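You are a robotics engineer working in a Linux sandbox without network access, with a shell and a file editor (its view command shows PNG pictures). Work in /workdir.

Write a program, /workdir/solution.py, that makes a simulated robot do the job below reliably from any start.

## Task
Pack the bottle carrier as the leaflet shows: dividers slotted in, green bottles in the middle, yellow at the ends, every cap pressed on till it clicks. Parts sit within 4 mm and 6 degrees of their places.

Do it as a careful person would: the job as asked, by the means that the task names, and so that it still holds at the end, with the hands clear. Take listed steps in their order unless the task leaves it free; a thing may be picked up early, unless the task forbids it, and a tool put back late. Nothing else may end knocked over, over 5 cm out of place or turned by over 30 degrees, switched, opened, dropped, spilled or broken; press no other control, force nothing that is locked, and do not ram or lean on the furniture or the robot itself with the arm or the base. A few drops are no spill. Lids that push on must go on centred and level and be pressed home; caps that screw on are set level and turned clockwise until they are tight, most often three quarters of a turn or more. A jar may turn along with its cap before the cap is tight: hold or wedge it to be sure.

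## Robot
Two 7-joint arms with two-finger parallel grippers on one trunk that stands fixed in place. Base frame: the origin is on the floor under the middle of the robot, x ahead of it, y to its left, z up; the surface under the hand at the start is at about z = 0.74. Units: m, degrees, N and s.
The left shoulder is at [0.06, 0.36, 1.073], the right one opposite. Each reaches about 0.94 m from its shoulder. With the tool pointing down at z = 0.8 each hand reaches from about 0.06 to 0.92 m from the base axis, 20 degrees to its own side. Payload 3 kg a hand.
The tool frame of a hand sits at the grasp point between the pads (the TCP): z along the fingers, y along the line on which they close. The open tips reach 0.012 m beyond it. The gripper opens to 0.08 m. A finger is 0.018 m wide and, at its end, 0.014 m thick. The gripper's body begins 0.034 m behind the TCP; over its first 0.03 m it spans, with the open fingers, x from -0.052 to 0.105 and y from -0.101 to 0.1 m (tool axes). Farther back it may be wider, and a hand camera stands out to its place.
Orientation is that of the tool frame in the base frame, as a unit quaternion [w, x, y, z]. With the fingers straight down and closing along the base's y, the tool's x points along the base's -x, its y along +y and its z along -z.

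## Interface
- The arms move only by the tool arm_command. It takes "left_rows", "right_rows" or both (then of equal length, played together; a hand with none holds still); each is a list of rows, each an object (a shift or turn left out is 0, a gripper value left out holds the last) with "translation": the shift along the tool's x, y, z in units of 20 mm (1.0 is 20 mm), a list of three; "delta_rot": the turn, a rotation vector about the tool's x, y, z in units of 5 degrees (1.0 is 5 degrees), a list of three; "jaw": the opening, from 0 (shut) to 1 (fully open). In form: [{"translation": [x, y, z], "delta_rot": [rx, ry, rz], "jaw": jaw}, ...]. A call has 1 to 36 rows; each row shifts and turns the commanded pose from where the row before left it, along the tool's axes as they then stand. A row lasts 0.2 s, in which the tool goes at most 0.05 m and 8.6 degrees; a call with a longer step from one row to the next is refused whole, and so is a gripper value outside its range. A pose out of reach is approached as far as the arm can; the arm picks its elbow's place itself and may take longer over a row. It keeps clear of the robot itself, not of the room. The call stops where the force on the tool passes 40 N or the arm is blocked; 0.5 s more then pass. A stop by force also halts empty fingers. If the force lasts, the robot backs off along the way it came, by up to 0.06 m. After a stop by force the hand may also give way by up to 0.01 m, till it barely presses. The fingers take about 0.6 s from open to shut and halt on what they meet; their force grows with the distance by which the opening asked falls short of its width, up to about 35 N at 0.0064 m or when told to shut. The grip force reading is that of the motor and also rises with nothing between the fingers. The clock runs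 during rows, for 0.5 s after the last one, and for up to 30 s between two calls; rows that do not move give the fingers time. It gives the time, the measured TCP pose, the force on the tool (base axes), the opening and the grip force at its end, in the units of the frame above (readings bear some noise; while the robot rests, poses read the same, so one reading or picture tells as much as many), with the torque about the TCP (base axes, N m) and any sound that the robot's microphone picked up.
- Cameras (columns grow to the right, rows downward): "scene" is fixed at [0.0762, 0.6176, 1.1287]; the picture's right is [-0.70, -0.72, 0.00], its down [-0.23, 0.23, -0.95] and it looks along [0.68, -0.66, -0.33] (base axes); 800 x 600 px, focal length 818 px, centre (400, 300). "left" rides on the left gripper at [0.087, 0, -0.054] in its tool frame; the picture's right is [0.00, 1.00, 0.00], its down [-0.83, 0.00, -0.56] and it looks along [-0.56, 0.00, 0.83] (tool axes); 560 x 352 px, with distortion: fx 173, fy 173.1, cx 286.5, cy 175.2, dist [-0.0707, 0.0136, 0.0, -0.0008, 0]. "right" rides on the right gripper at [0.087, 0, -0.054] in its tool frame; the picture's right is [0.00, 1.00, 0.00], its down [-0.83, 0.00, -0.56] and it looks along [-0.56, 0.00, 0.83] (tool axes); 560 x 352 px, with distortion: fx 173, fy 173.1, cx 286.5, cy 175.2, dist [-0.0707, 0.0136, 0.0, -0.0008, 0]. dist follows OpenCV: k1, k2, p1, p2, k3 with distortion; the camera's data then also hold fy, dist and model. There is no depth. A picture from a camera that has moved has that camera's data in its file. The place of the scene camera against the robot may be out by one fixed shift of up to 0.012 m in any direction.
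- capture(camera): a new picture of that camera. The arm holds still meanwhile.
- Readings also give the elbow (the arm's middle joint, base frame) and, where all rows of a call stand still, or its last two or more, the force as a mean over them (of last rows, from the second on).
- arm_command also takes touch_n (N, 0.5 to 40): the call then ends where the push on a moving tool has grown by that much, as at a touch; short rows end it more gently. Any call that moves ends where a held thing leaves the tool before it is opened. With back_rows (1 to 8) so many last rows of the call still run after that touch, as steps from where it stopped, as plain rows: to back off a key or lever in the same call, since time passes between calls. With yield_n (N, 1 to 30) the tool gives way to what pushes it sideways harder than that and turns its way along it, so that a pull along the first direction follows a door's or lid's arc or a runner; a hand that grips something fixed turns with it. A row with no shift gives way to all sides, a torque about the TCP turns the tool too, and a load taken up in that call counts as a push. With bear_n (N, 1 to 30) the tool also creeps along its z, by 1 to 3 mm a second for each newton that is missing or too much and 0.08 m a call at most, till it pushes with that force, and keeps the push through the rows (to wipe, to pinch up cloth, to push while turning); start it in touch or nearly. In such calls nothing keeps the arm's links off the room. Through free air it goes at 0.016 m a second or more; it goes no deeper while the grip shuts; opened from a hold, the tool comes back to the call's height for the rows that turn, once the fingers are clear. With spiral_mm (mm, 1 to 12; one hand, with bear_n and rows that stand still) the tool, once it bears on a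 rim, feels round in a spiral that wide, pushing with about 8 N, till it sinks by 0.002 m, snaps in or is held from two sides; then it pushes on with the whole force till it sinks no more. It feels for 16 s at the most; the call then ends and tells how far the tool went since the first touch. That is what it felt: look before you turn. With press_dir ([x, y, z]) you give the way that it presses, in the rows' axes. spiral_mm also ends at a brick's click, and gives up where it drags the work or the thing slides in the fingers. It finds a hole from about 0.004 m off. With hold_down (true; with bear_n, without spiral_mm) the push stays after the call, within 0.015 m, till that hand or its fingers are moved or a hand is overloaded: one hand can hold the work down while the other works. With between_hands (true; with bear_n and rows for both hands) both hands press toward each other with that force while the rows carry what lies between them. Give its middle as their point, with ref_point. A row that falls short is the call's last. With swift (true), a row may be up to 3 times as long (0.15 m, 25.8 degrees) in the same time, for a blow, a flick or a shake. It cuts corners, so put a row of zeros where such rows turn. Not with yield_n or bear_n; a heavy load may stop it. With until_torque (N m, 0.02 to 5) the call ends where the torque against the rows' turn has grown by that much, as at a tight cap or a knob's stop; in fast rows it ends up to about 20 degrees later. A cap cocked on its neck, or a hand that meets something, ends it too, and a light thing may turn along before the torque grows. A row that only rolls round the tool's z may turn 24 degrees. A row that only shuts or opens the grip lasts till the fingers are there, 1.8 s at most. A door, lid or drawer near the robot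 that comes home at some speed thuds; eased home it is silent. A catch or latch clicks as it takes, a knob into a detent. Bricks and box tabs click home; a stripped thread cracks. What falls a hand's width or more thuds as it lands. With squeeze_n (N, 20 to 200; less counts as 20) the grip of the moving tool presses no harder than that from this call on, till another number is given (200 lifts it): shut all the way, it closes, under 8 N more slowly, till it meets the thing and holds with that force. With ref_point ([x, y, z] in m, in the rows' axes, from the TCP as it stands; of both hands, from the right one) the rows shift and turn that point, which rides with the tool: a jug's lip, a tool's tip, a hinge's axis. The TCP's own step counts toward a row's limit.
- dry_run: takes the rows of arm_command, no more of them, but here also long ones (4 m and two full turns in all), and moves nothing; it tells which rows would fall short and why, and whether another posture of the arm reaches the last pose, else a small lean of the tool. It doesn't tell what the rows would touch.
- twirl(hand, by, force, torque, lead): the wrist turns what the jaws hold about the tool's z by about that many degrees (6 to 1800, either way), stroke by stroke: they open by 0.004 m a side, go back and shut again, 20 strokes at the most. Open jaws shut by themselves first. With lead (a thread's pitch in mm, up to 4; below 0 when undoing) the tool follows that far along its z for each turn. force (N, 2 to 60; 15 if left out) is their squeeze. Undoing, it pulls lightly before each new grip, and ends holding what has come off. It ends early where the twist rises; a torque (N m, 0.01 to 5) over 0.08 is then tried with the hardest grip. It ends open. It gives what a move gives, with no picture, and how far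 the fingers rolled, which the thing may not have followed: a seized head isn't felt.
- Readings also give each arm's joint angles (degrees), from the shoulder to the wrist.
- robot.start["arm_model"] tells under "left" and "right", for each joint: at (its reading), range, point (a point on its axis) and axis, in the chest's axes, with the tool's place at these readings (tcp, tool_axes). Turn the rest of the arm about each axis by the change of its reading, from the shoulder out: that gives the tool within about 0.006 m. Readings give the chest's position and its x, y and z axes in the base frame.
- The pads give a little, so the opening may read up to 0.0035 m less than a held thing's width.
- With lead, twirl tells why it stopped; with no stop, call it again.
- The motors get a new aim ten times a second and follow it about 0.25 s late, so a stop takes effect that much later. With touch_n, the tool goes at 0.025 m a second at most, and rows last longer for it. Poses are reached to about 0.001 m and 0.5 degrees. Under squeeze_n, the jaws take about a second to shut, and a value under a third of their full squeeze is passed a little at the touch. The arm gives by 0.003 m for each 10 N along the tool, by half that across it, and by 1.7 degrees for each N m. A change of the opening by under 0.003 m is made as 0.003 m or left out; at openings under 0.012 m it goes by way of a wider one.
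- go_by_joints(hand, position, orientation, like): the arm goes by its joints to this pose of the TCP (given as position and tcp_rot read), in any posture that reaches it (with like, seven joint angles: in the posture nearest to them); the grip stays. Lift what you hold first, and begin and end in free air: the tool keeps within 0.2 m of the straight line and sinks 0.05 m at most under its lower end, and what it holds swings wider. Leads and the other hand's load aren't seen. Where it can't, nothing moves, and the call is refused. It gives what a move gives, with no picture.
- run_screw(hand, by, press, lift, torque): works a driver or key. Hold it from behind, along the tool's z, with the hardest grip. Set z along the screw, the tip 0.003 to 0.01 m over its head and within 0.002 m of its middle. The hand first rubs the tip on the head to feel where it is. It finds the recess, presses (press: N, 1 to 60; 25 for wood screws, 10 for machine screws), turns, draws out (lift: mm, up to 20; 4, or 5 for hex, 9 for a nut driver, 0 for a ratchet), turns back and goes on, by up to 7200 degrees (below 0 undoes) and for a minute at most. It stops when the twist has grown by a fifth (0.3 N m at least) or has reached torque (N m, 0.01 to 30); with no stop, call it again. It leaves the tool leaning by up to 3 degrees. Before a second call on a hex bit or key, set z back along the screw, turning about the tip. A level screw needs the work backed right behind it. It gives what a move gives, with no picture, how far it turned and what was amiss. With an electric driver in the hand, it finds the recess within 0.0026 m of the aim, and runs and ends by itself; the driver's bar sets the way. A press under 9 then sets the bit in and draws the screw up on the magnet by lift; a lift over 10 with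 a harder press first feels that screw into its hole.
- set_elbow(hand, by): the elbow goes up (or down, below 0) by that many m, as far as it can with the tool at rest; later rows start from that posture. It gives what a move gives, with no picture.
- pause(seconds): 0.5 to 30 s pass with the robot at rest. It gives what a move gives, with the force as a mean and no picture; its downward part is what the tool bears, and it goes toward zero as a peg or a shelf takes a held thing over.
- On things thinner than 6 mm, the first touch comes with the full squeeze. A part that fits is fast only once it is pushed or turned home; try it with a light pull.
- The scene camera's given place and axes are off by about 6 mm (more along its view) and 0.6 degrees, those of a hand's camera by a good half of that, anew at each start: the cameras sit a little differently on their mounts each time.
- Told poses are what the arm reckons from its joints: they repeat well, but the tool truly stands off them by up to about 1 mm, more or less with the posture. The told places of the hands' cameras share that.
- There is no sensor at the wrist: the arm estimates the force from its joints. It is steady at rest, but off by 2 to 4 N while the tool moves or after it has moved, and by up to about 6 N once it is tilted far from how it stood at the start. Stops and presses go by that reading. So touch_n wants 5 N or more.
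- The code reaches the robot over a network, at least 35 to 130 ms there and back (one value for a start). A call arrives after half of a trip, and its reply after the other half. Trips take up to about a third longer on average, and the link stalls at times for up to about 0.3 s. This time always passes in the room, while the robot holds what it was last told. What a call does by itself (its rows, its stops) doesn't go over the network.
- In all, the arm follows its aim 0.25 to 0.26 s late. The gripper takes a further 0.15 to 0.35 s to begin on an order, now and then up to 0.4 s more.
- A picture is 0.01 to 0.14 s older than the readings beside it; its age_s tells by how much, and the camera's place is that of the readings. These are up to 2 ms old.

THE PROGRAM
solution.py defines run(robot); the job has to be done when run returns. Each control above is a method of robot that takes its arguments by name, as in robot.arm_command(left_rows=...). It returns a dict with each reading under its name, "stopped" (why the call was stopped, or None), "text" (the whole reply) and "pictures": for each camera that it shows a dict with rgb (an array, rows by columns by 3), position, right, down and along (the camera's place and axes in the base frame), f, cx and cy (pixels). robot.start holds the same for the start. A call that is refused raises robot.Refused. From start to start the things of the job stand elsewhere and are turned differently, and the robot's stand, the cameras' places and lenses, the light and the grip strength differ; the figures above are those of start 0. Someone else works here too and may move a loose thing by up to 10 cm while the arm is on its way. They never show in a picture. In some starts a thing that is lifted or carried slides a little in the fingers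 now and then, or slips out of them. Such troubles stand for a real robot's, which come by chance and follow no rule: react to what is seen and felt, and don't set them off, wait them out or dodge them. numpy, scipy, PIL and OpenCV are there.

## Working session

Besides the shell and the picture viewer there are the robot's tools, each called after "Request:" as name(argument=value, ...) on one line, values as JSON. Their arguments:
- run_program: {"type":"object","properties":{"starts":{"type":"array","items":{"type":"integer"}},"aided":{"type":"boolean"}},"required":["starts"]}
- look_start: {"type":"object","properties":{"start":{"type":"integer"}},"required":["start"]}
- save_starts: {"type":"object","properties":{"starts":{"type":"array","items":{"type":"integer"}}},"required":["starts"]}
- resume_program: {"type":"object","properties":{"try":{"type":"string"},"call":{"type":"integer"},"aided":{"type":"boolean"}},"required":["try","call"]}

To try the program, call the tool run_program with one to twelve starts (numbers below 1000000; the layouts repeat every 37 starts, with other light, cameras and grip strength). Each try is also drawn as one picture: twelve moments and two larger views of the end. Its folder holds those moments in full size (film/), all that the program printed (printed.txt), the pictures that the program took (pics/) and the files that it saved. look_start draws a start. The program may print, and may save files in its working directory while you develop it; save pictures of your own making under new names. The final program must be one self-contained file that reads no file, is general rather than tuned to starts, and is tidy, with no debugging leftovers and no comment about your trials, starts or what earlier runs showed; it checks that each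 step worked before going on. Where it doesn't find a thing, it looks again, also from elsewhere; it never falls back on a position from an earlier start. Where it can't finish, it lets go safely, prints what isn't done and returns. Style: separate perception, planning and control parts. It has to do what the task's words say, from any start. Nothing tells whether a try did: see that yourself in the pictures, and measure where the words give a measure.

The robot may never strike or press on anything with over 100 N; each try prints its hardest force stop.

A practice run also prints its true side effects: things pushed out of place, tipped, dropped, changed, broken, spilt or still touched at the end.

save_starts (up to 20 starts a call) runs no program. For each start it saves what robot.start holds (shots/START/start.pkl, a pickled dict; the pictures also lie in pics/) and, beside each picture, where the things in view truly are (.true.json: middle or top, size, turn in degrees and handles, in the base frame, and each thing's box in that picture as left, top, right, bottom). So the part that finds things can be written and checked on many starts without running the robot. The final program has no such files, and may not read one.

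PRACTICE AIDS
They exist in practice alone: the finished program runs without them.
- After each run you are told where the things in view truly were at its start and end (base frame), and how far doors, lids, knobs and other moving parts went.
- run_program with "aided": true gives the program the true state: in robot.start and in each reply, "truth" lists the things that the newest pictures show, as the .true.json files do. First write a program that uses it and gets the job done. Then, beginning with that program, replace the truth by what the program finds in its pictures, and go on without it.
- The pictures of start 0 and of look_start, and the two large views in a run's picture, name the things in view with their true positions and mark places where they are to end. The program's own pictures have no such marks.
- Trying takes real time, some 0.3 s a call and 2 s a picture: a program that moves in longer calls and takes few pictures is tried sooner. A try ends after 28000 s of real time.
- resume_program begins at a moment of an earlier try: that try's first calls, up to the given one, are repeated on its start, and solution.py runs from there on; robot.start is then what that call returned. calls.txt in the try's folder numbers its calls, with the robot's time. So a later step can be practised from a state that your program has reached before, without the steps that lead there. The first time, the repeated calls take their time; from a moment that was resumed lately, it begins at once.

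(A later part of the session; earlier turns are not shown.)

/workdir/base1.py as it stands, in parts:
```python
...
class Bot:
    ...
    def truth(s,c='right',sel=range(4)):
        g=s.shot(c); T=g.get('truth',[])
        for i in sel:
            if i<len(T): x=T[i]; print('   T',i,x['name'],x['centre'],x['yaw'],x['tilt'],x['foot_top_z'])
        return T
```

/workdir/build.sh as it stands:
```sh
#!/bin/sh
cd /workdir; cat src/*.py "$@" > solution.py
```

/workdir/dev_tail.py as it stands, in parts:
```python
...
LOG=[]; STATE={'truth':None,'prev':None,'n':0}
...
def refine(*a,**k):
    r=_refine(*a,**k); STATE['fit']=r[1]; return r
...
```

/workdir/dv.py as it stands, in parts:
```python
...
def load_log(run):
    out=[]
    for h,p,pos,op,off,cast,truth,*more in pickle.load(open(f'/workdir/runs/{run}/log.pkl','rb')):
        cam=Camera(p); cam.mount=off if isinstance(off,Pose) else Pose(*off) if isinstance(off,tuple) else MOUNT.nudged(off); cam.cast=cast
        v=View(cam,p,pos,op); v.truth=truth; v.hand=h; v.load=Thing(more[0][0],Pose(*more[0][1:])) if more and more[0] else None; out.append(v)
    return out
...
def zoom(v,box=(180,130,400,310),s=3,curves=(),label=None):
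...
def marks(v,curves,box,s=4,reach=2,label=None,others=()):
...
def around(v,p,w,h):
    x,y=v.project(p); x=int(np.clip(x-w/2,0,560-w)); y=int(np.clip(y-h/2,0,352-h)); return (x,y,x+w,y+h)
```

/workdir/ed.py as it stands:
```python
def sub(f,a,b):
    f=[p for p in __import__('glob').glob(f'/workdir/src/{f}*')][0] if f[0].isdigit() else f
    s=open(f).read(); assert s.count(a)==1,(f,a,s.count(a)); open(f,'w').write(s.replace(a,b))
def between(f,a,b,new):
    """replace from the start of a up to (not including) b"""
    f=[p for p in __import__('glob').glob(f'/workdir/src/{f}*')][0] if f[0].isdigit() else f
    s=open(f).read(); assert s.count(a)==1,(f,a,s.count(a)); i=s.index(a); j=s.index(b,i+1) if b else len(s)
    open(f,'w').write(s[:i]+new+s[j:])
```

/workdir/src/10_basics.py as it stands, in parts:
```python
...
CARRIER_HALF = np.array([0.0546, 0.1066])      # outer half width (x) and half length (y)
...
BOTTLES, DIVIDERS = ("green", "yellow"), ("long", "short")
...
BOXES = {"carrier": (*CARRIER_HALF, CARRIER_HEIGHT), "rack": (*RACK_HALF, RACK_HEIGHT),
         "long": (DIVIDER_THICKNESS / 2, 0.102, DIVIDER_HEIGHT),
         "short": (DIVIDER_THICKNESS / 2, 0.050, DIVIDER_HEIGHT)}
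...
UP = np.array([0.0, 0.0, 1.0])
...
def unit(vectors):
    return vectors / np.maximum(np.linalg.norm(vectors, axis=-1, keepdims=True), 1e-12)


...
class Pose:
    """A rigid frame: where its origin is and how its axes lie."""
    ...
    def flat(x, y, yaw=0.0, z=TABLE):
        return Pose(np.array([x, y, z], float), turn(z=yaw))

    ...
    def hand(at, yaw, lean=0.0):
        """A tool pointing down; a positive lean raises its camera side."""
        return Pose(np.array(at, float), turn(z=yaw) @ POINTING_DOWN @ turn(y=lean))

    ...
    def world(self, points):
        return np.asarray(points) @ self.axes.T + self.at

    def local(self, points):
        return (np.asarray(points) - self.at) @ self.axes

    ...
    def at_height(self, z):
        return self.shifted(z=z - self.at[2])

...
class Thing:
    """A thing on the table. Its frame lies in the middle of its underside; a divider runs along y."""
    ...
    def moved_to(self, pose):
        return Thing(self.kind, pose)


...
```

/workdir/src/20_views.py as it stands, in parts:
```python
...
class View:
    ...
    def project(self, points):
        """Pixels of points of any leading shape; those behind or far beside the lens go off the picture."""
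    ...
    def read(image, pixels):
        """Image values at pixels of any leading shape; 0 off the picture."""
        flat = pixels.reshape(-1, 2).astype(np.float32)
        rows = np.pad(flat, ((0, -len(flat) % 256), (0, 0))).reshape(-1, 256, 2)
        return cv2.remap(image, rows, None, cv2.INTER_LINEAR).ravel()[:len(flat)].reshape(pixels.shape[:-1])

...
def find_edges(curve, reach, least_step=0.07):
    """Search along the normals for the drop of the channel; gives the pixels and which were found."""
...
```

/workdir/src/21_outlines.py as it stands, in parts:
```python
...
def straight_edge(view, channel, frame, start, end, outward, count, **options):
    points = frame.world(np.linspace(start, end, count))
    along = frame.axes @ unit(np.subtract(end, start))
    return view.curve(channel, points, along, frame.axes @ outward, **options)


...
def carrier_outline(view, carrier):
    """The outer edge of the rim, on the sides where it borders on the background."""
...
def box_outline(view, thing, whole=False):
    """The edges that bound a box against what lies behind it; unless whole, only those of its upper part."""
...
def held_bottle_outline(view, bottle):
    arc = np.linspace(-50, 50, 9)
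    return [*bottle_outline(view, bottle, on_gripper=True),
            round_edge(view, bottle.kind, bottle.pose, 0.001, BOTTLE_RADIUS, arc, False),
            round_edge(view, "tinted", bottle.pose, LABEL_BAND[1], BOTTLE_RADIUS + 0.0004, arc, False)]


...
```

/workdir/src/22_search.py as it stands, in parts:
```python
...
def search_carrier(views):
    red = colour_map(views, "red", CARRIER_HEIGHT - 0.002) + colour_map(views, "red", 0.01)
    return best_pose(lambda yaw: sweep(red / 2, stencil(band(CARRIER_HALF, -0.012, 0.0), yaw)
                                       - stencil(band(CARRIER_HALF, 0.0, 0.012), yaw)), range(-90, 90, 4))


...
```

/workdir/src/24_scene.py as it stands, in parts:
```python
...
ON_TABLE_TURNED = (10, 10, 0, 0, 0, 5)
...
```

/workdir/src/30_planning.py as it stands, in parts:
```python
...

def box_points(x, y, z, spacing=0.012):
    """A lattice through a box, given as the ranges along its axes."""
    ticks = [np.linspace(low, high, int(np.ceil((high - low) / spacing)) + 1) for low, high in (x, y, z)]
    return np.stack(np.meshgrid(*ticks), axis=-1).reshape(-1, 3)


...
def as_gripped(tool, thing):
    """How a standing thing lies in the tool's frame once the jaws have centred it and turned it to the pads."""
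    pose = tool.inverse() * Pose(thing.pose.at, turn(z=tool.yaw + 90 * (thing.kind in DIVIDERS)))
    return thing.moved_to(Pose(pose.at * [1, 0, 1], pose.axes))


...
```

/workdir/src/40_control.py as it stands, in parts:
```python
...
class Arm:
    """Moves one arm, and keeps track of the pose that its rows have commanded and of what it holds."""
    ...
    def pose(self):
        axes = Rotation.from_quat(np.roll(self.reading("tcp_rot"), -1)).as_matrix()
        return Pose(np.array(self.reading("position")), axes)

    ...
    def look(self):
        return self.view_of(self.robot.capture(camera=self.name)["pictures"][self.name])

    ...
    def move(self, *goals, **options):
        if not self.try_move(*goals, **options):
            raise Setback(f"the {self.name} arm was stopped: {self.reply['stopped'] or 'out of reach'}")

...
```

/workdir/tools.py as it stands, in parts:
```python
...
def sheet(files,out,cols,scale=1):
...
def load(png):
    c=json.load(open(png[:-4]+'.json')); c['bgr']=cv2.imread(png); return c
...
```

```bash
cd /workdir && sed 's/"stopped in row.*//' runs/016_start2/log.txt | cut -c1-200 | sed -n 20,75p; echo ......; grep -B14 -A4 '!! call 228' runs/016_start5/log.txt | cut -c1-330;  grep -B6 -A22 '!! call 35' runs/016_start5/log.txt | cut -c1-250
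```

```text
    read_scene missing [] carrier [642.2 -49.1] rack [782.3 -22.8] 1.2 g[ 605.5 -350.9] g[ 747.  -242.3] g[822.  228.6] g[706.5 130.7] y[ 707.  -399.9] y[ 615.  -225.1] y[806.7 139.3] y[668.7 237. ] c
slide [call 30] slide(0.5,[-60.  20.   0.],[]) carrier[642.2 -49.1]
  look 14 call 32 right [590.  -74.5 924.6] yaw 90
    track_carrier True sup 1.00 n 55 v [-1.1  0.5  0.5] [641.1 -48.6] 0.5
    grip carrier w 0.004 at [589.2 -75.  795.1] F 24.1
  look 15 call 38 right [528.3 -54.7 924.4] yaw 90
    track_carrier True sup 1.00 n 55 v [ 0.5 -0.4  0.1] [581.4 -28.7] 0.6
slide [call 38] slide(1.0,[-60.   -1.3  -0. ],[]) rack[782.3 -22.8]
  look 16 call 40 right [731.4 -24.1 924.6] yaw 1
  look 17 call 42 right [731.3 -24.4 924.6] yaw 91
    locate short True sup 1.00 n 12 v [ 0.3 -0. ] true-est [ 0.3 -2.1  0. ] dyaw 1.1
    grip short w 0.003 at [730.8 -23.6 794.8] F 23.9
take [call 47] opt(0.7,-1,yaw 91,lean 0) long[773.1 -23. ]
  look 18 call 49 right [772.8 -22.7 925.5] yaw 1
      moved [0] long divider [833. -24. 773.]->[774. -26. 773.] tilt 0 yaw -91.0
      moved [1] short divider [731. -25. 773.]->[671. -26. 773.] tilt 0 yaw -91.0
      moved [2] short divider [765. -25. 773.]->[706. -25. 773.] tilt 0 yaw -91.0
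      moved [3] short divider [799. -24. 773.]->[740. -26. 773.] tilt 0 yaw -91.0
  look 19 call 51 right [773.3 -23.  925.6] yaw 92
    locate long True sup 1.00 n 12 v [-0.  0.] true-est [ 0.5 -2.2  0. ] dyaw -0.6
    grip long w 0.003 at [773.2 -24.  794.8] F 24.0
insert [call 54] right seat:long[0. 0.]
  look 20 call 56 right [581.2 -28.8 954.3] yaw 91 held[0] true-believed [ 1.5 -0.7 -0.5] tilt 0 (0.2)
    track_carrier True sup 0.92 n 70 v [ 0.1 -0.  -0.1] [581.4 -28.7] 0.5
  look 21 call 58 right [581.5 -28.8 862.2] yaw 91 held[0] true-believed [ 1.5 -0.4  0.4] tilt 0 (0.2)
    track_carrier True sup 0.98 n 62 v [ 0.1  1.  -0. ] [581.5 -27.7] 0.5
    call 61 t=125.0 right {'touch_n': 7.0} at [582.3 -28.1 793.8] F [-0.6  2.5  2.1] w 0.003 [
    push 7.0 left -0.0 side [ 0.8 -0.1]
take [call 63] opt(0.4,-1,yaw 91,lean 0) short[739.1 -23.8]
  look 22 call 65 right [739.2 -22.5 924.2] yaw 1
      moved [0] long divider [582. -30. 840.]->[583. -30. 772.] tilt 0 yaw -90.0
  look 23 call 67 right [739.5 -41.  924.4] yaw 92
    locate short True sup 1.00 n 12 v [ 0.4 -0. ] true-est [ 0.7 -3.2  0. ] dyaw 0.8
    grip short w 0.003 at [738.9 -40.2 795.1] F 24.4
insert [call 70] right seat:short[0. 0.]
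  look 24 call 72 right [563.6 -27.6 954.6] yaw 1 held[3] true-believed [ 3.1 -1.5 -1.4] tilt 1 (0.3)
    track_carrier True sup 0.98 n 51 v [ 0.2 -0.2 -0.3] [581.7 -27.9] 0.2
  look 25 call 74 right [564.5 -27.5 863.2] yaw 1 held[3] true-believed [ 2.9 -1.8 -1.9] tilt 1 (0.4)
    track_carrier True sup 1.00 n 43 v [0.5 0.4 0.1] [582.2 -27.6] 0.3
    call 77 t=157.2 right {'touch_n': 7.0} at [565.2 -27.4 849.3] F [-0.8  1.7  1. ] w 0.003 [
    push 7.0 left 55.2 side [0.4 0.3]
  look 26 call 80 right [564.6 -28.  863.6] yaw 0 held[3] true-believed [ 3.9 -2.  -1.6] tilt 2 (0.3)
    track_carrier True sup 1.00 n 43 v [ 0.4 -0.2 -0.1] [582.6 -27.7] 0.2
    call 84 t=164.2 right {'touch_n': 7.0} at [565.3 -28.1 848. ] F [-1.3  1.1  0.6] w 0.003 [
    push 7.0 left 53.9 side [ 0.1 -0.3]
  look 27 call 87 right [565. -28. 864.] yaw 0 held[3] true-believed [ 4.3 -1.  -1.2] tilt 5 (0.4)
    track_carrier True sup 1.00 n 43 v [-0.8 -0.4  0.1] [581.8 -28.1] 0.3
    call 92 t=172.5 right {'touch_n': 7.0} at [565.  -27.3 846.3] F [-0.2  1.7 -0.3] w 0.003 [
    push 7.0 left 52.2 side [ 0.6 -0.6]
  look 28 call 95 right [564.2 -27.9 864.3] yaw 0 held[3] true-believed [ 5.5 -1.2 -0.8] tilt 7 (0.3)
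    track_carrier True sup 1.00 n 43 v [-0.4  0.3  0.1] [581.4 -27.8] 0.4
    call 98 t=178.6 right {'touch_n': 7.0} at [564.5 -29.2 846.2] F [-2.2  1.4  1.9] w 0.003 [
    push 7.0 left 52.1 side [0.4 0.2]
  look 29 call 101 right [564.5 -28.1 863.6] yaw 0 held[3] true-believed [ 5.8 -2.  -0.5] tilt 7 (0.3)
    track_carrier True sup 1.00 n 43 v [0.2 0.  0.1] [581.6 -27.8] 0.4
    call 104 t=184.5 right {'touch_n': 7.0} at [563.3 -27.9 845.7] F [0.4 0.3 0.3] w 0.003 [
......
  look 60 call 216 left [ 577.6   27.5 1041. ] yaw -44 held[7] true-believed [0.4 0.8 0.2] tilt 0 (0.0)
    measure_load green sup 0.15 n 8 v [ 2.4 -0.1  2.2 -4.8] true-est [ 1.3 -0.1 -1.3] dyaw 22.8
    track_carrier True sup 1.00 n 31 v [ 0.3 -1.1 -0. ] [605.7   0.2] 1.5
  look 61 call 218 left [581.   24.8 948.7] yaw -44 held[7] true-believed [-1.   0.9  1. ] tilt 1 (0.2)
    measure_load green sup 0.15 n 8 v [-2.3 -0.1  0.8 -2.5] true-est [-0.5  1.7  1.7] dyaw 22.7
    track_carrier True sup 1.00 n 29 v [-0.1 -0.5 -0.1] [605.7  -0.3] 1.4
    call 220 t=471.1 left {'touch_n': 7.0} at [576.8  27.2 880.6] F [ 0.8 -0.1 -1.1] w 0.0202 ["stopped in row 18 (left hand): the force on the tool changed by as much as was asked; the commanded pose now lies on the row's line, as far along as the tool got"]
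    push 7.0 left -1.3 side [-0.4  0.2]
take [call 222] opt(0.2,-1,yaw 60,lean 0) green[ 780.3 -136.2]
  look 62 call 225 right [ 778.5 -136.4  923.8] yaw 60
      moved [7] refill bottle [581.  26. 882.]->[579.  28. 813.] tilt 0 yaw 69.0
    locate green True sup 0.89 n 31 v [0.9 0.5] true-est [-0.2 -1.3 -0.5] dyaw 69.0
    grip green w 0.0202 at [ 780.2 -136.2  875.9] F 40.8
    call 228 t=485.9 right {} at [ 780.  -136.4  929.5] F [-0.1 -0.3  0.1] w 0.0 ['stopped in row 4 (right hand): the held thing left the tool; the commanded pose is now the measured one']
!! call 228 look 62 in take: the green bottle slipped out of the right hand
survey [call 228]
  look 63 call 231 left [ 680.1   29.6 1019.4] yaw 0
      moved [9] refill bottle [ 781. -137.  809.]->[ 778. -135.  809.] tilt 0 yaw 163.0
  look 64 call 233 left [ 739.9  200.3 1029.8] yaw -0
take [call 30] opt(0.0,1,yaw -15,lean 0) cap[479.8  30.3]
  look 14 call 33 left [479.2  29.  924.6] yaw -15
    locate cap True sup 1.00 n 18 v [-0.1 -1.6] true-est [1.3 1.3 0. ] dyaw 65.0
  look 15 call 35 left [479.2  29.  804.1] yaw -15
      moved [12] bottle cap [481.  30. 751.]->[425. 109. 751.] tilt 0 yaw -27.0
    locate cap False sup 0.00 n 0 v [0. 0.] 
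!! call 35 look 15 in take: the cap is not where it was
survey [call 35]
  look 16 call 38 left [ 679.5   29.5 1019. ] yaw -0
  look 17 call 40 left [ 739.9  200.1 1029.5] yaw 0
  look 18 call 42 left [ 700.   399.7 1030. ] yaw -0
  look 19 call 44 left [ 419.3  329.8 1049.4] yaw 0
  look 20 call 47 right [ 679.4  -29.5 1019.8] yaw -0
  look 21 call 49 right [ 739.7 -199.8 1029.6] yaw -0
  look 22 call 51 right [ 699.9 -399.4 1029.5] yaw -0
  look 23 call 53 right [ 420.4 -329.5 1050.3] yaw -0
    track_carrier True sup 0.94 n 235 v [-0.6  0.6  2.2] [641.4  -0.4] 0.2
    read_scene missing [] carrier [641.4  -0.4] rack [815.9  -1.1] 0.1 g[ 780.3 -136.2] g[751.3 294. ] g[ 637.8 -327.5] g[629.3 162. ] y[ 681.6 -247.5] y[796.1 117.6] y[ 632.3 -157.2] y[806.3 203.4] c[511.2 182.4] c[424.2 109.1] c[ 461.1 -372.5] c[52
slide [call 53] slide(1.7,[-120.  -20.    0.],['cap[528.6 106. ]']) carrier[641.4  -0.4]
clear_away [call 53] ['cap[528.6 106. ]'] ['carrier[521.4 -20.4]']
take [call 53] opt(0.4,1,yaw -0,lean 0) cap[528.6 106. ]
  look 24 call 56 left [528.3 106.  924. ] yaw -0
    locate cap True sup 1.00 n 18 v [-0.2 -1.2] true-est [0.7 1.2 0. ] dyaw -48.0
  look 25 call 58 left [528.6 105.5 803.9] yaw 0
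    locate cap True sup 0.94 n 17 v [0.4 0.1] true-est [0.2 1.1 0. ] dyaw -48.0
    grip cap w 0.0287 at [528.9 105.2 755.7] F 41.0
park [call 61] left ['carrier[521.4 -20.4]', 'carrier[641.4  -0.1]']
    call 64 t=125.5 left {'touch_n': 7.0} at [563.5 239.7 755.6] F [-0.3  1.6  0.5] w 0.0287 ["stopped in row 6 (left hand): the force on the tool changed by as much as was asked; the commanded pose now lies on the row's line, as far along as the too
    push 7.0 left -0.1 side [ 0.5 -0.2]
```

```bash
cd /workdir && cat > t12.py <<'EOF'
exec(open('dv.py').read())
ims=[]
for run,idx in (('016_start2',(20,24,25,28)),('016_start3',None),('016_start7',None)):
    V=load_log(run)
    if idx is None: idx=[i for i,v in enumerate(V) if v.load and v.load.kind in DIVIDERS][:4]
    for i in idx:
        v=V[i]; t=v.load.moved_to(v.tool*v.load.pose); L=BOXES[t.kind][1]
        im=zoom(v,(246,0,326,352),2.6,label=f'{run[-1]}:{i}')
        for y,z in product((-L,L),(0,0.056)):
            q=(v.project(t.pose.world([0,y,z]))-[246,0]+0.5)*2.6
            if abs(q).max()<2000: cv2.line(im,(int(q[0])+12,int(q[1])),(int(q[0])+40,int(q[1])),(255,0,255) if z else (255,255,0),1)
        ims.append(im)
sheet(ims[:8],'tmp/a.png',8)
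EOF
python3 t12.py
```

```text
(no output)
```

View /workdir/tmp/a.png

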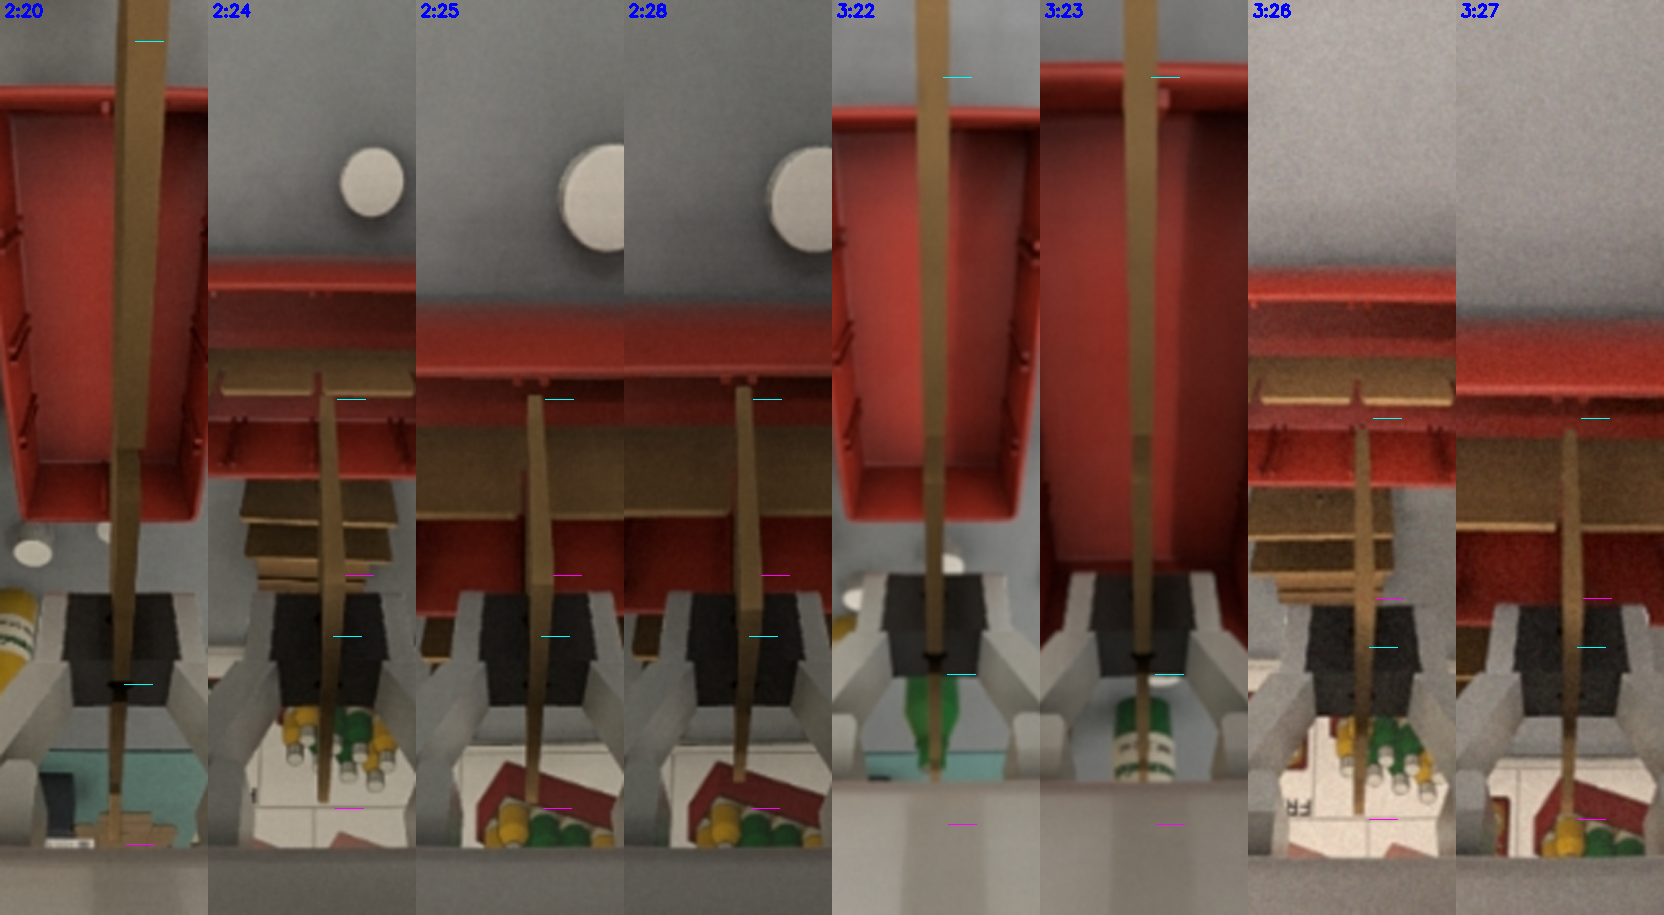

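```bash
cd /workdir && for s in 3 5 7; do grep -h -E 'track_carrier' runs/016_start$s/log.txt | tail -22 | cut -c1-90 | awk '{printf "%s/%s/%s ", $2,$4,$6}'; echo; done; grep -h measure_load runs/016_start{3,5,7}/log.txt | cut -c1-120 | head -30; grep -A3 -B8 '!! call 52' runs/016_start11/log.txt | cut -c1-200;  grep -B4 '!! call 147' runs/016_start0/log.txt | cut -c1-200; grep read_scene runs/016_start0/log.txt | tail -1
cat > t12.py <<'EOF'
exec(open('dv.py').read())
ims=[]
for run,i,c in (('016_start3',58,(0.622,0,-1)),('016_start5',80,(0.606,0,1)),('016_start7',64,(0.622,0,1))):
    v=load_log(run)[i]
    ims.append(marks(v,carrier_outline(v,Thing('carrier',Pose.flat(*c)))+held_bottle_outline(v,v.load.moved_to(v.tool*v.load.pose)),(140,60,420,330),2.2,3))
v=load_log('016_start11')[18]; x=v.truth[0]; t=Thing('long',Pose.flat(*x['centre'][:2],x['yaw']+90,0.745))
ims.append(marks(v,box_outline(v,t),(140,60,420,330),2.2,3))
sheet(ims,'tmp/a.png',2)
EOF
python3 t12.py
```

```text
True/0.94/30 True/0.93/26 True/1.00/63 True/1.00/60 True/0.97/31 True/0.93/28 True/0.72/28 True/0.75/21 False/1.00/12 True/0.91/94 True/0.81/22 False/0.93/13 True/0.86/95 True/0.79/23 False/0.87/13 True/0.86/95 True/0.83/24 False/0.87/13 True/0.88/97 True/0.77/24 False/0.93/14 True/0.87/96 
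True/0.95/42 True/1.00/31 True/1.00/54 True/1.00/59 True/0.98/59 True/1.00/40 True/1.00/41 True/1.00/31 True/1.00/29 True/0.76/154 True/1.00/62 True/1.00/55 True/0.81/30 True/0.85/22 False/0.86/12 True/0.89/93 True/1.00/21 False/1.00/12 True/0.86/94 True/1.00/24 False/1.00/19 True/0.85/100 
True/0.97/33 True/0.92/33 True/0.94/30 True/0.93/27 True/0.97/60 True/0.98/59 True/1.00/31 True/0.97/29 True/0.94/31 True/0.97/30 True/0.78/25 True/0.74/20 False/0.86/6 True/0.65/61 True/0.88/28 False/0.86/18 True/0.85/28 False/0.73/16 False/1.00/7 True/0.73/69 False/1.00/7 True/0.70/66 
    measure_load green sup 0.74 n 39 v [ 0.4  0.  -1.5  0.6] true-est [-0.8 -1.7  1.9] dyaw 71.9
    measure_load green sup 0.74 n 39 v [-1.  -0.   1.9 -0.6] true-est [-0.4  0.9 -0.8] dyaw 71.9
    measure_load green sup 0.25 n 13 v [ 4.8 -0.1 -0.1 -2.7] true-est [-0.2  1.6  1.5] dyaw 32.5
    measure_load green sup 0.21 n 11 v [-2.1 -0.   1.3 -1.4] true-est [-0.2  1.3  2.1] dyaw 33.0
    measure_load green sup 0.21 n 11 v [ 8.2 -0.1 -1.4 -1.9] true-est [-0.7  1.4  0.8] dyaw 3.4
    measure_load green sup 0.25 n 13 v [ 4.9 -0.1  3.3 -5.5] true-est [ 0.5  0.3 -2.6] dyaw 3.4
    measure_load green sup 0.26 n 14 v [ 2.7 -0.  -1.1  1.8] true-est [-0.7  0.  -1.7] dyaw 61.7
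    measure_load green sup 0.30 n 16 v [ 14.1  -0.    5.4 -12.1] true-est [-2.1 -0.8  1.7] dyaw 61.4
    measure_load yellow sup 0.19 n 10 v [ 7.7 -0.   4.3 -7.6] true-est [-1.4 -0.9  2. ] dyaw -37.2
    measure_load yellow sup 0.21 n 11 v [-0.9 -0.1  0.1  0.1] true-est [-0.2  0.3 -1.4] dyaw -37.1
    measure_load yellow sup 0.72 n 38 v [ 0.3  0.5 -1.   0.3] true-est [-0.1  1.1  1.1] dyaw -81.6
    measure_load yellow sup 0.21 n 11 v [ 6.4  0.   0.4 -3.1] true-est [0.  1.7 0.8] dyaw -81.5
    measure_load yellow sup 0.19 n 10 v [ 4.3  0.   1.6 -3.9] true-est [-0.   1.7  2.3] dyaw -81.1
    measure_load yellow sup 0.21 n 11 v [ 2.9  0.1  4.2 -6. ] true-est [-0.1 -0.1 -0.6] dyaw -81.5
    measure_load yellow sup 0.09 n 5 v [ 1.5  0.1 -1.2 -0. ] true-est [-0.3  0.8  1.1] dyaw -81.1
    measure_load yellow sup 0.21 n 11 v [ 1.   0.2  0.7 -2.3] true-est [-0.3  0.5  0.8] dyaw -81.5
    measure_load yellow sup 0.25 n 13 v [ 6.   0.   1.2 -4.3] true-est [0.1 0.5 1.4] dyaw -81.0
    measure_load yellow sup 0.79 n 42 v [ 0.9  0.   0.9 -0.9] true-est [0.  0.5 0.4] dyaw -81.5
    measure_load yellow sup 0.21 n 11 v [-2.2  0.1 -1.9  1.6] true-est [-0.6  1.9  2.4] dyaw -81.1
    measure_load green sup 0.19 n 10 v [11.5  0.1  2.4 -7.2] true-est [0.7 1.7 0.6] dyaw -81.3
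    measure_load green sup 0.28 n 15 v [ 2.4 -0.1  3.4 -5.7] true-est [0.3 1.3 0.4] dyaw -81.3
    measure_load green sup 0.32 n 17 v [ 5.6 -0.2 -0.5 -2.9] true-est [-0.2 -1.9  1.5] dyaw 61.5
    measure_load green sup 0.23 n 12 v [ 3.  -0.1  0.2 -1.6] true-est [ 0.4 -1.   1.7] dyaw 61.5
    measure_load green sup 0.15 n 8 v [ 2.4 -0.1  2.2 -4.8] true-est [ 1.3 -0.1 -1.3] dyaw 22.8
    measure_load green sup 0.15 n 8 v [-2.3 -0.1  0.8 -2.5] true-est [-0.5  1.7  1.7] dyaw 22.7
    measure_load green sup 0.79 n 42 v [-0.3 -0.2  0.2 -0. ] true-est [ 0.3 -0.8 -0.5] dyaw 13.3
    measure_load green sup 0.28 n 15 v [ 3.5  0.   2.7 -4.8] true-est [ 0.   0.1 -0.5] dyaw 14.2
    measure_load yellow sup 0.17 n 9 v [ 8.9  0.   4.7 -8.7] true-est [0.3 1.3 0.5] dyaw 75.6
    measure_load yellow sup 0.21 n 11 v [ 1.9  0.2 -0.6  0.5] true-est [ 0.5  1.1 -2.3] dyaw 75.3
    measure_load yellow sup 0.28 n 15 v [ 2.9 -0.1  3.9 -5.4] true-est [-0.1 -2.2  3.1] dyaw -51.1
take [call 48] opt(1.3,1,yaw -90,lean 12) long[819.6  94.7]
  look 18 call 50 left [800.2 100.8 924.5] yaw 0
      moved [0] long divider [839.  95. 773.]->[820.  94. 773.] tilt 0 yaw -90.0
      moved [1] short divider [737.  93. 773.]->[718.  94. 773.] tilt 0 yaw -90.0
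      moved [2] short divider [771.  94. 773.]->[753.  94. 773.] tilt 0 yaw -90.0
      moved [3] short divider [805.  94. 773.]->[786.  94. 773.] tilt 0 yaw -90.0
  look 19 call 52 left [819.3 114.4 924.1] yaw -90
    locate long False sup 1.00 n 6 v [-0.1  0.1] true-est [ 0.4 -0.7  0. ] dyaw -0.3
!! call 52 look 19 in take: the long divider is not where it was
survey [call 52]
  look 20 call 54 left [ 679.8   30.3 1020.5] yaw -0
  look 21 call 56 left [ 739.9  200.2 1030.2] yaw -0
      moved [2] short divider [573.  71. 772.]->[656.  52. 772.] tilt 0 yaw 0.0
      moved [3] short divider [572.  19. 772.]->[655.   0. 772.] tilt 0 yaw 180.0
    track_carrier True sup 1.00 n 55 v [-0.6  0.  -0.1] [655.3  -1. ] -0.4
clear_away [call 147] ['cap[ 661.2 -140.3]']
!! call 147 look 40 in clear_away: what is in the way cannot be gripped
    read_scene missing [] carrier [655.3  -1.3] rack [807. -28.] -4.0 g[718.  193.7] g[ 687.9 -318.2] g[ 846.  -210.4] g[791.3 321.5] y[ 739.  -179.3] y[ 801.6 -325.9] y[830.7 121.1] y[684.6 329.8] c[ 597.5 -301.9] c[583.4 363.8] c[571.5 166. ] c[548.8 224.5] c[ 661.5 -140.5] c[ 516.5 -186.8] c[ 511.7 -253.5] c[407.1  20.7]
```

View /workdir/tmp/a.png

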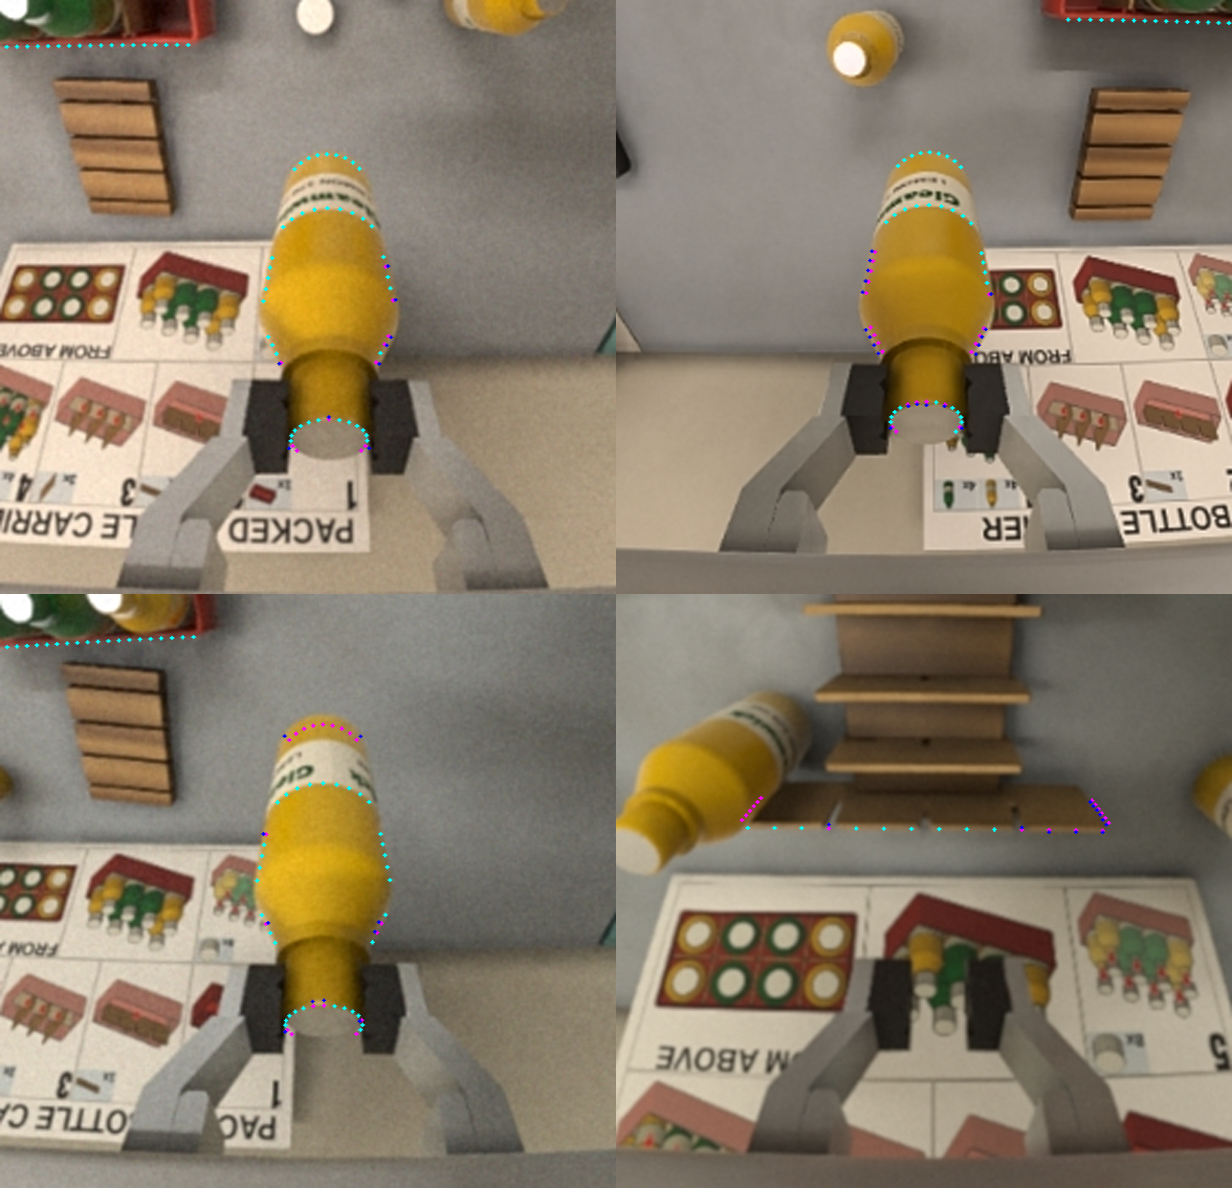

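```bash
cd /workdir && python3 - <<'EOF'
from ed import *
sub('30','''def box_points(''','''def side_viewpoint(side, divider):
    """Where the free hand sees a held divider nearly face-on, keeping clear of the hand that holds it."""
    own_way, normal = unit(np.array([-1.0, side, 0.0])), divider.pose.axes[:, 0] * [1, 1, 0]
    way = unit(normal * np.sign(normal @ own_way) + 0.6 * own_way)
    return Pose.hand(divider.middle + 0.2 * way + 0.09 * UP, np.degrees(np.arctan2(-way[1], -way[0])), -20)


def box_points(''')
EOF
grep -E '^insert' -A1 runs/016_start3/log.txt | head -12 | cut -c1-150
cat > e5.py <<'EOF'
def run(robot):
    robot.start['pictures']={h:robot.capture(camera=h)['pictures'][h] for h in ('left','right')}
    L,R=Arm(robot,'left'),Arm(robot,'right'); A,B=(L,R) if L.opening<0.005 else (R,L)
    A.look(); T=STATE['truth']; x=max(T[:4],key=lambda x:x['centre'][2])
    d=Thing('long' if x is T[0] else 'short',Pose.flat(*x['centre'][:2],x['yaw']+90,x['centre'][2]-0.028))
    A.load=as_gripped(A.pose,d)
    for z in (0.955,0.90,0.863):
        A.move(A.aim.at_height(z)); B.move(side_viewpoint(B.side,A.held)); A.look(); B.look()
    pickle.dump(LOG,open('log.pkl','wb'))
EOF
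./build.sh dev_tail.py e5.py
```

```text
insert [call 67] right seat:long[0. 0.]
  look 22 call 69 right [560.4  18.4 953.7] yaw 90 held[0] true-believed [-0.3  0.3 -0.2] tilt 0 (0.2)
--
insert [call 84] left seat:short[0. 0.]
  look 26 call 86 left [543.2  19.8 953.7] yaw -0 held[3] true-believed [-1.   0.6  0. ] tilt 1 (0.4)
--
insert [call 100] left seat:short[ 0. 52.]
  look 30 call 102 left [543.9  71.6 956.1] yaw -0 held[2] true-believed [-1.1  0.6 -0.6] tilt 0 (0.4)
--
insert [call 125] right seat:short[  0. -52.]
  look 36 call 127 right [543.8 -32.8 955.7] yaw -0 held[1] true-believed [ 0.5 -0.1 -0.5] tilt 0 (0.3)
--
```

Request:
resume_program(try="016_start3", call=69, aided=true)

```text
start 3: the program ran to its end; ended at 150 s after 15 calls; force stops 0; side effects: bc long is still touched; picture: runs/017_start3/film.png
truly, at the start (base frame, m): long divider middle [0.846, 0.001, 0.773], turned -87.0 degrees; short divider middle [0.744, -0.004, 0.773], turned -87.0 degrees; short divider middle [0.778, -0.002, 0.773], turned -87.0 degrees; short divider middle [0.812, 0.0, 0.773], turned -87.0 degrees; refill bottle middle [0.774, 0.119, 0.809], turned -117.0 degrees; refill bottle middle [0.735, 0.203, 0.809], turned -52.0 degrees; refill bottle middle [0.645, 0.324, 0.809], turned 23.0 degrees; refill bottle middle [0.811, 0.283, 0.809], turned 49.0 degrees; refill bottle middle [0.628, -0.192, 0.809], turned 113.0 degrees; refill bottle middle [0.824, -0.15, 0.809], turned 166.0 degrees; refill bottle middle [0.655, -0.286, 0.809], turned -153.0 degrees; refill bottle middle [0.815, -0.245, 0.809], turned -151.0 degrees; bottle cap middle [0.66, 0.192, 0.751], turned 41.0 degrees; bottle cap middle [0.551, 0.212, 0.751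], turned 110.0 degrees; bottle cap middle [0.442, 0.247, 0.751], turned -123.0 degrees; bottle cap middle [0.625, 0.254, 0.751], turned 103.0 degrees
truly, at the end (base frame, m): long divider middle [0.561, 0.019, 0.842], turned -90.0 degrees; short divider middle [0.657, -0.007, 0.773], turned -87.0 degrees; short divider middle [0.691, -0.005, 0.773], turned -87.0 degrees; short divider middle [0.725, -0.003, 0.773], turned -87.0 degrees; refill bottle middle [0.563, 0.3, 0.809], turned -102.0 degrees; refill bottle middle [0.735, 0.203, 0.809], turned -52.0 degrees; refill bottle middle [0.645, 0.324, 0.809], turned 23.0 degrees; refill bottle middle [0.811, 0.283, 0.809], turned 49.0 degrees; refill bottle middle [0.628, -0.192, 0.809], turned 113.0 degrees; refill bottle middle [0.824, -0.15, 0.809], turned 166.0 degrees; refill bottle middle [0.655, -0.286, 0.809], turned -153.0 degrees; refill bottle middle [0.815, -0.245, 0.809], turned -151.0 degrees; bottle cap middle [0.66, 0.192, 0.751], turned 41.0 degrees; bottle cap middle [0.551, 0.212, 0.751], turned 110.0 degrees; bottle cap middle [0.442, 0.247, 0.751], turned -123.0 degrees; bottle cap middle [0.625, 0.254, 0.751], turned 103.0 degrees
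```

Request:
resume_program(try="016_start3", call=127, aided=true)

```text
start 3: the program ran to its end; ended at 278 s after 15 calls; force stops 0; side effects: bc short0 is still touched; picture: runs/018_start3/film.png
truly, at the start (base frame, m): long divider middle [0.846, 0.001, 0.773], turned -87.0 degrees; short divider middle [0.744, -0.004, 0.773], turned -87.0 degrees; short divider middle [0.778, -0.002, 0.773], turned -87.0 degrees; short divider middle [0.812, 0.0, 0.773], turned -87.0 degrees; refill bottle middle [0.774, 0.119, 0.809], turned -117.0 degrees; refill bottle middle [0.735, 0.203, 0.809], turned -52.0 degrees; refill bottle middle [0.645, 0.324, 0.809], turned 23.0 degrees; refill bottle middle [0.811, 0.283, 0.809], turned 49.0 degrees; refill bottle middle [0.628, -0.192, 0.809], turned 113.0 degrees; refill bottle middle [0.824, -0.15, 0.809], turned 166.0 degrees; refill bottle middle [0.655, -0.286, 0.809], turned -153.0 degrees; refill bottle middle [0.815, -0.245, 0.809], turned -151.0 degrees; bottle cap middle [0.66, 0.192, 0.751], turned 41.0 degrees; bottle cap middle [0.551, 0.212, 0.751], turned 110.0 degrees; bottle cap middle [0.442, 0.247, 0.751], turned -123.0 degrees; bottle cap middle [0.625, 0.254, 0.751], turned 103.0 degrees
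truly, at the end (base frame, m): long divider middle [0.563, 0.02, 0.772], turned -91.0 degrees; short divider middle [0.561, -0.032, 0.841], turned 179.0 degrees; short divider middle [0.563, 0.071, 0.772], turned 0.0 degrees; short divider middle [0.563, 0.02, 0.772], turned 0.0 degrees; refill bottle middle [0.563, 0.3, 0.809], turned -102.0 degrees; refill bottle middle [0.735, 0.203, 0.809], turned -52.0 degrees; refill bottle middle [0.645, 0.324, 0.809], turned 23.0 degrees; refill bottle middle [0.811, 0.283, 0.809], turned 49.0 degrees; refill bottle middle [0.628, -0.192, 0.809], turned 113.0 degrees; refill bottle middle [0.824, -0.15, 0.809], turned 166.0 degrees; refill bottle middle [0.655, -0.286, 0.809], turned -153.0 degrees; refill bottle middle [0.815, -0.245, 0.809], turned -151.0 degrees; bottle cap middle [0.66, 0.192, 0.751], turned 41.0 degrees; bottle cap middle [0.551, 0.212, 0.751], turned 110.0 degrees; bottle cap middle [0.442, 0.247, 0.751], turned -123.0 degrees; bottle cap middle [0.625, 0.254, 0.751], turned 103.0 degrees
```

```bash
cd /workdir && cat > t12.py <<'EOF'
exec(open('dv.py').read())
M={v.hand:v.camera for v in load_log('016_start3')}
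ims=[]
for run in ('017_start3','018_start3'):
    V=load_log(run)
    for v in V: v.camera=M[v.hand]
    for a,b in zip(V[1::2],V[2::2]):
        t=a.load.moved_to(a.tool*a.load.pose); c=Thing('carrier',Pose.flat(0.563,0.02,-0.6))
        ims.append(marks(b,box_outline(b,t,True)+carrier_outline(b,c),around(b,t.pose.at,210,170),2.6,3))
sheet(ims,'tmp/a.png',3)
EOF
python3 t12.py
```

```text
(no output)
```

View /workdir/tmp/a.png

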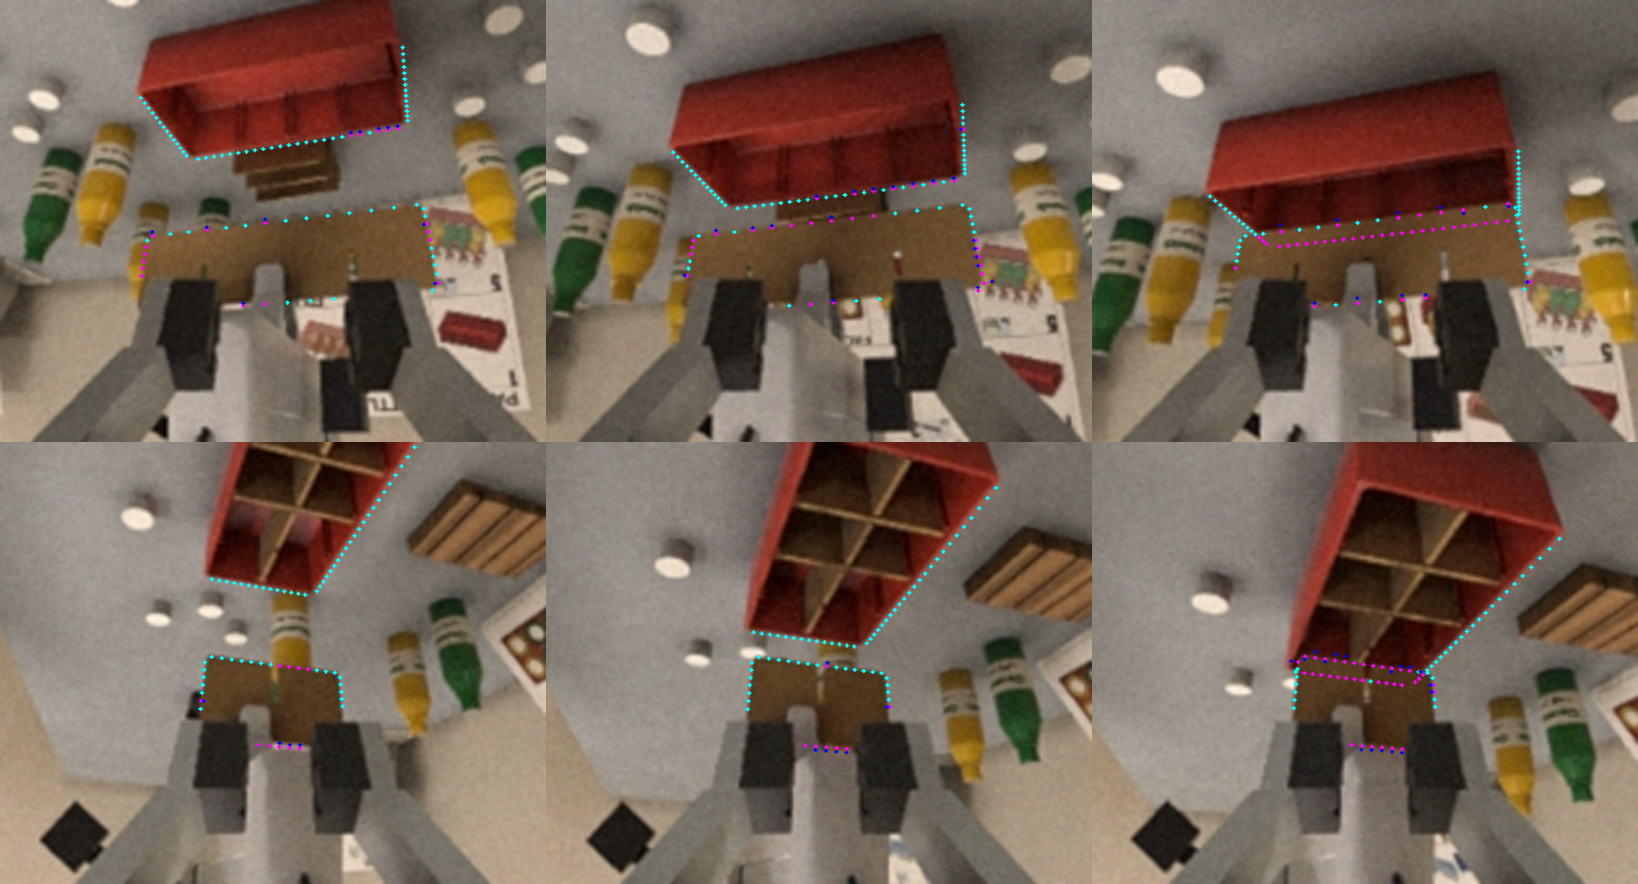

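```bash
cd /workdir && cat > t13.py <<'EOF'
exec(open('dv.py').read())
from collections import defaultdict
R=defaultdict(list)
for run in ('016_start3','016_start5','016_start7','016_start0','016_start2'):
    V=load_log(run)
    for v in V[14:40]:
        if v.load or v.tool.at[2]>1.0: continue
        p,s=search_carrier([v]); c=Thing('carrier',p)
        p,f=refine([c],[v],ON_TABLE_TURNED,(10,6,3,2))
        if f.support<0.95 or f.count<50: continue
        eye=p.local(v.eye.at)
        for axis,side in product((0,1),(-1,1)):
            outward,along=side*np.eye(3)[axis],np.eye(3)[1-axis]
            if side*eye[axis]<CARRIER_HALF[axis]+0.01: continue
            m=outward*CARRIER_HALF[axis]; r=along*(CARRIER_HALF[1-axis]-0.009)
            cu=straight_edge(v,'red',p,m-r,m+r,outward,14)
            e,fo=find_edges(cu,4); res=((e-cu.pixels)*cu.normals).sum(1)[fo]
            c2=straight_edge(v,'red',p,m-r+outward*0.001,m+r+outward*0.001,outward,14)
            k=np.mean(((c2.pixels-cu.pixels)*cu.normals).sum(1))
            if len(res)>8: print(run[-1],axis,side,'elev %.0f'%np.degrees(np.arctan2(eye[2],side*eye[axis]-CARRIER_HALF[axis])),'mm %.1f'%(np.median(res)/k),'px %.1f'%np.median(res),len(res),end=' | ')
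    print()
EOF
python3 t13.py
```

```text
3 0 1 elev 67 mm -2.1 px -1.5 11 | 3 0 1 elev 75 mm -2.1 px -1.5 13 | 

7 1 -1 elev 41 mm -1.9 px -0.7 14 | 
0 0 -1 elev 50 mm -2.7 px -1.4 14 | 
2 0 1 elev 67 mm -1.7 px -1.2 14 | 
```

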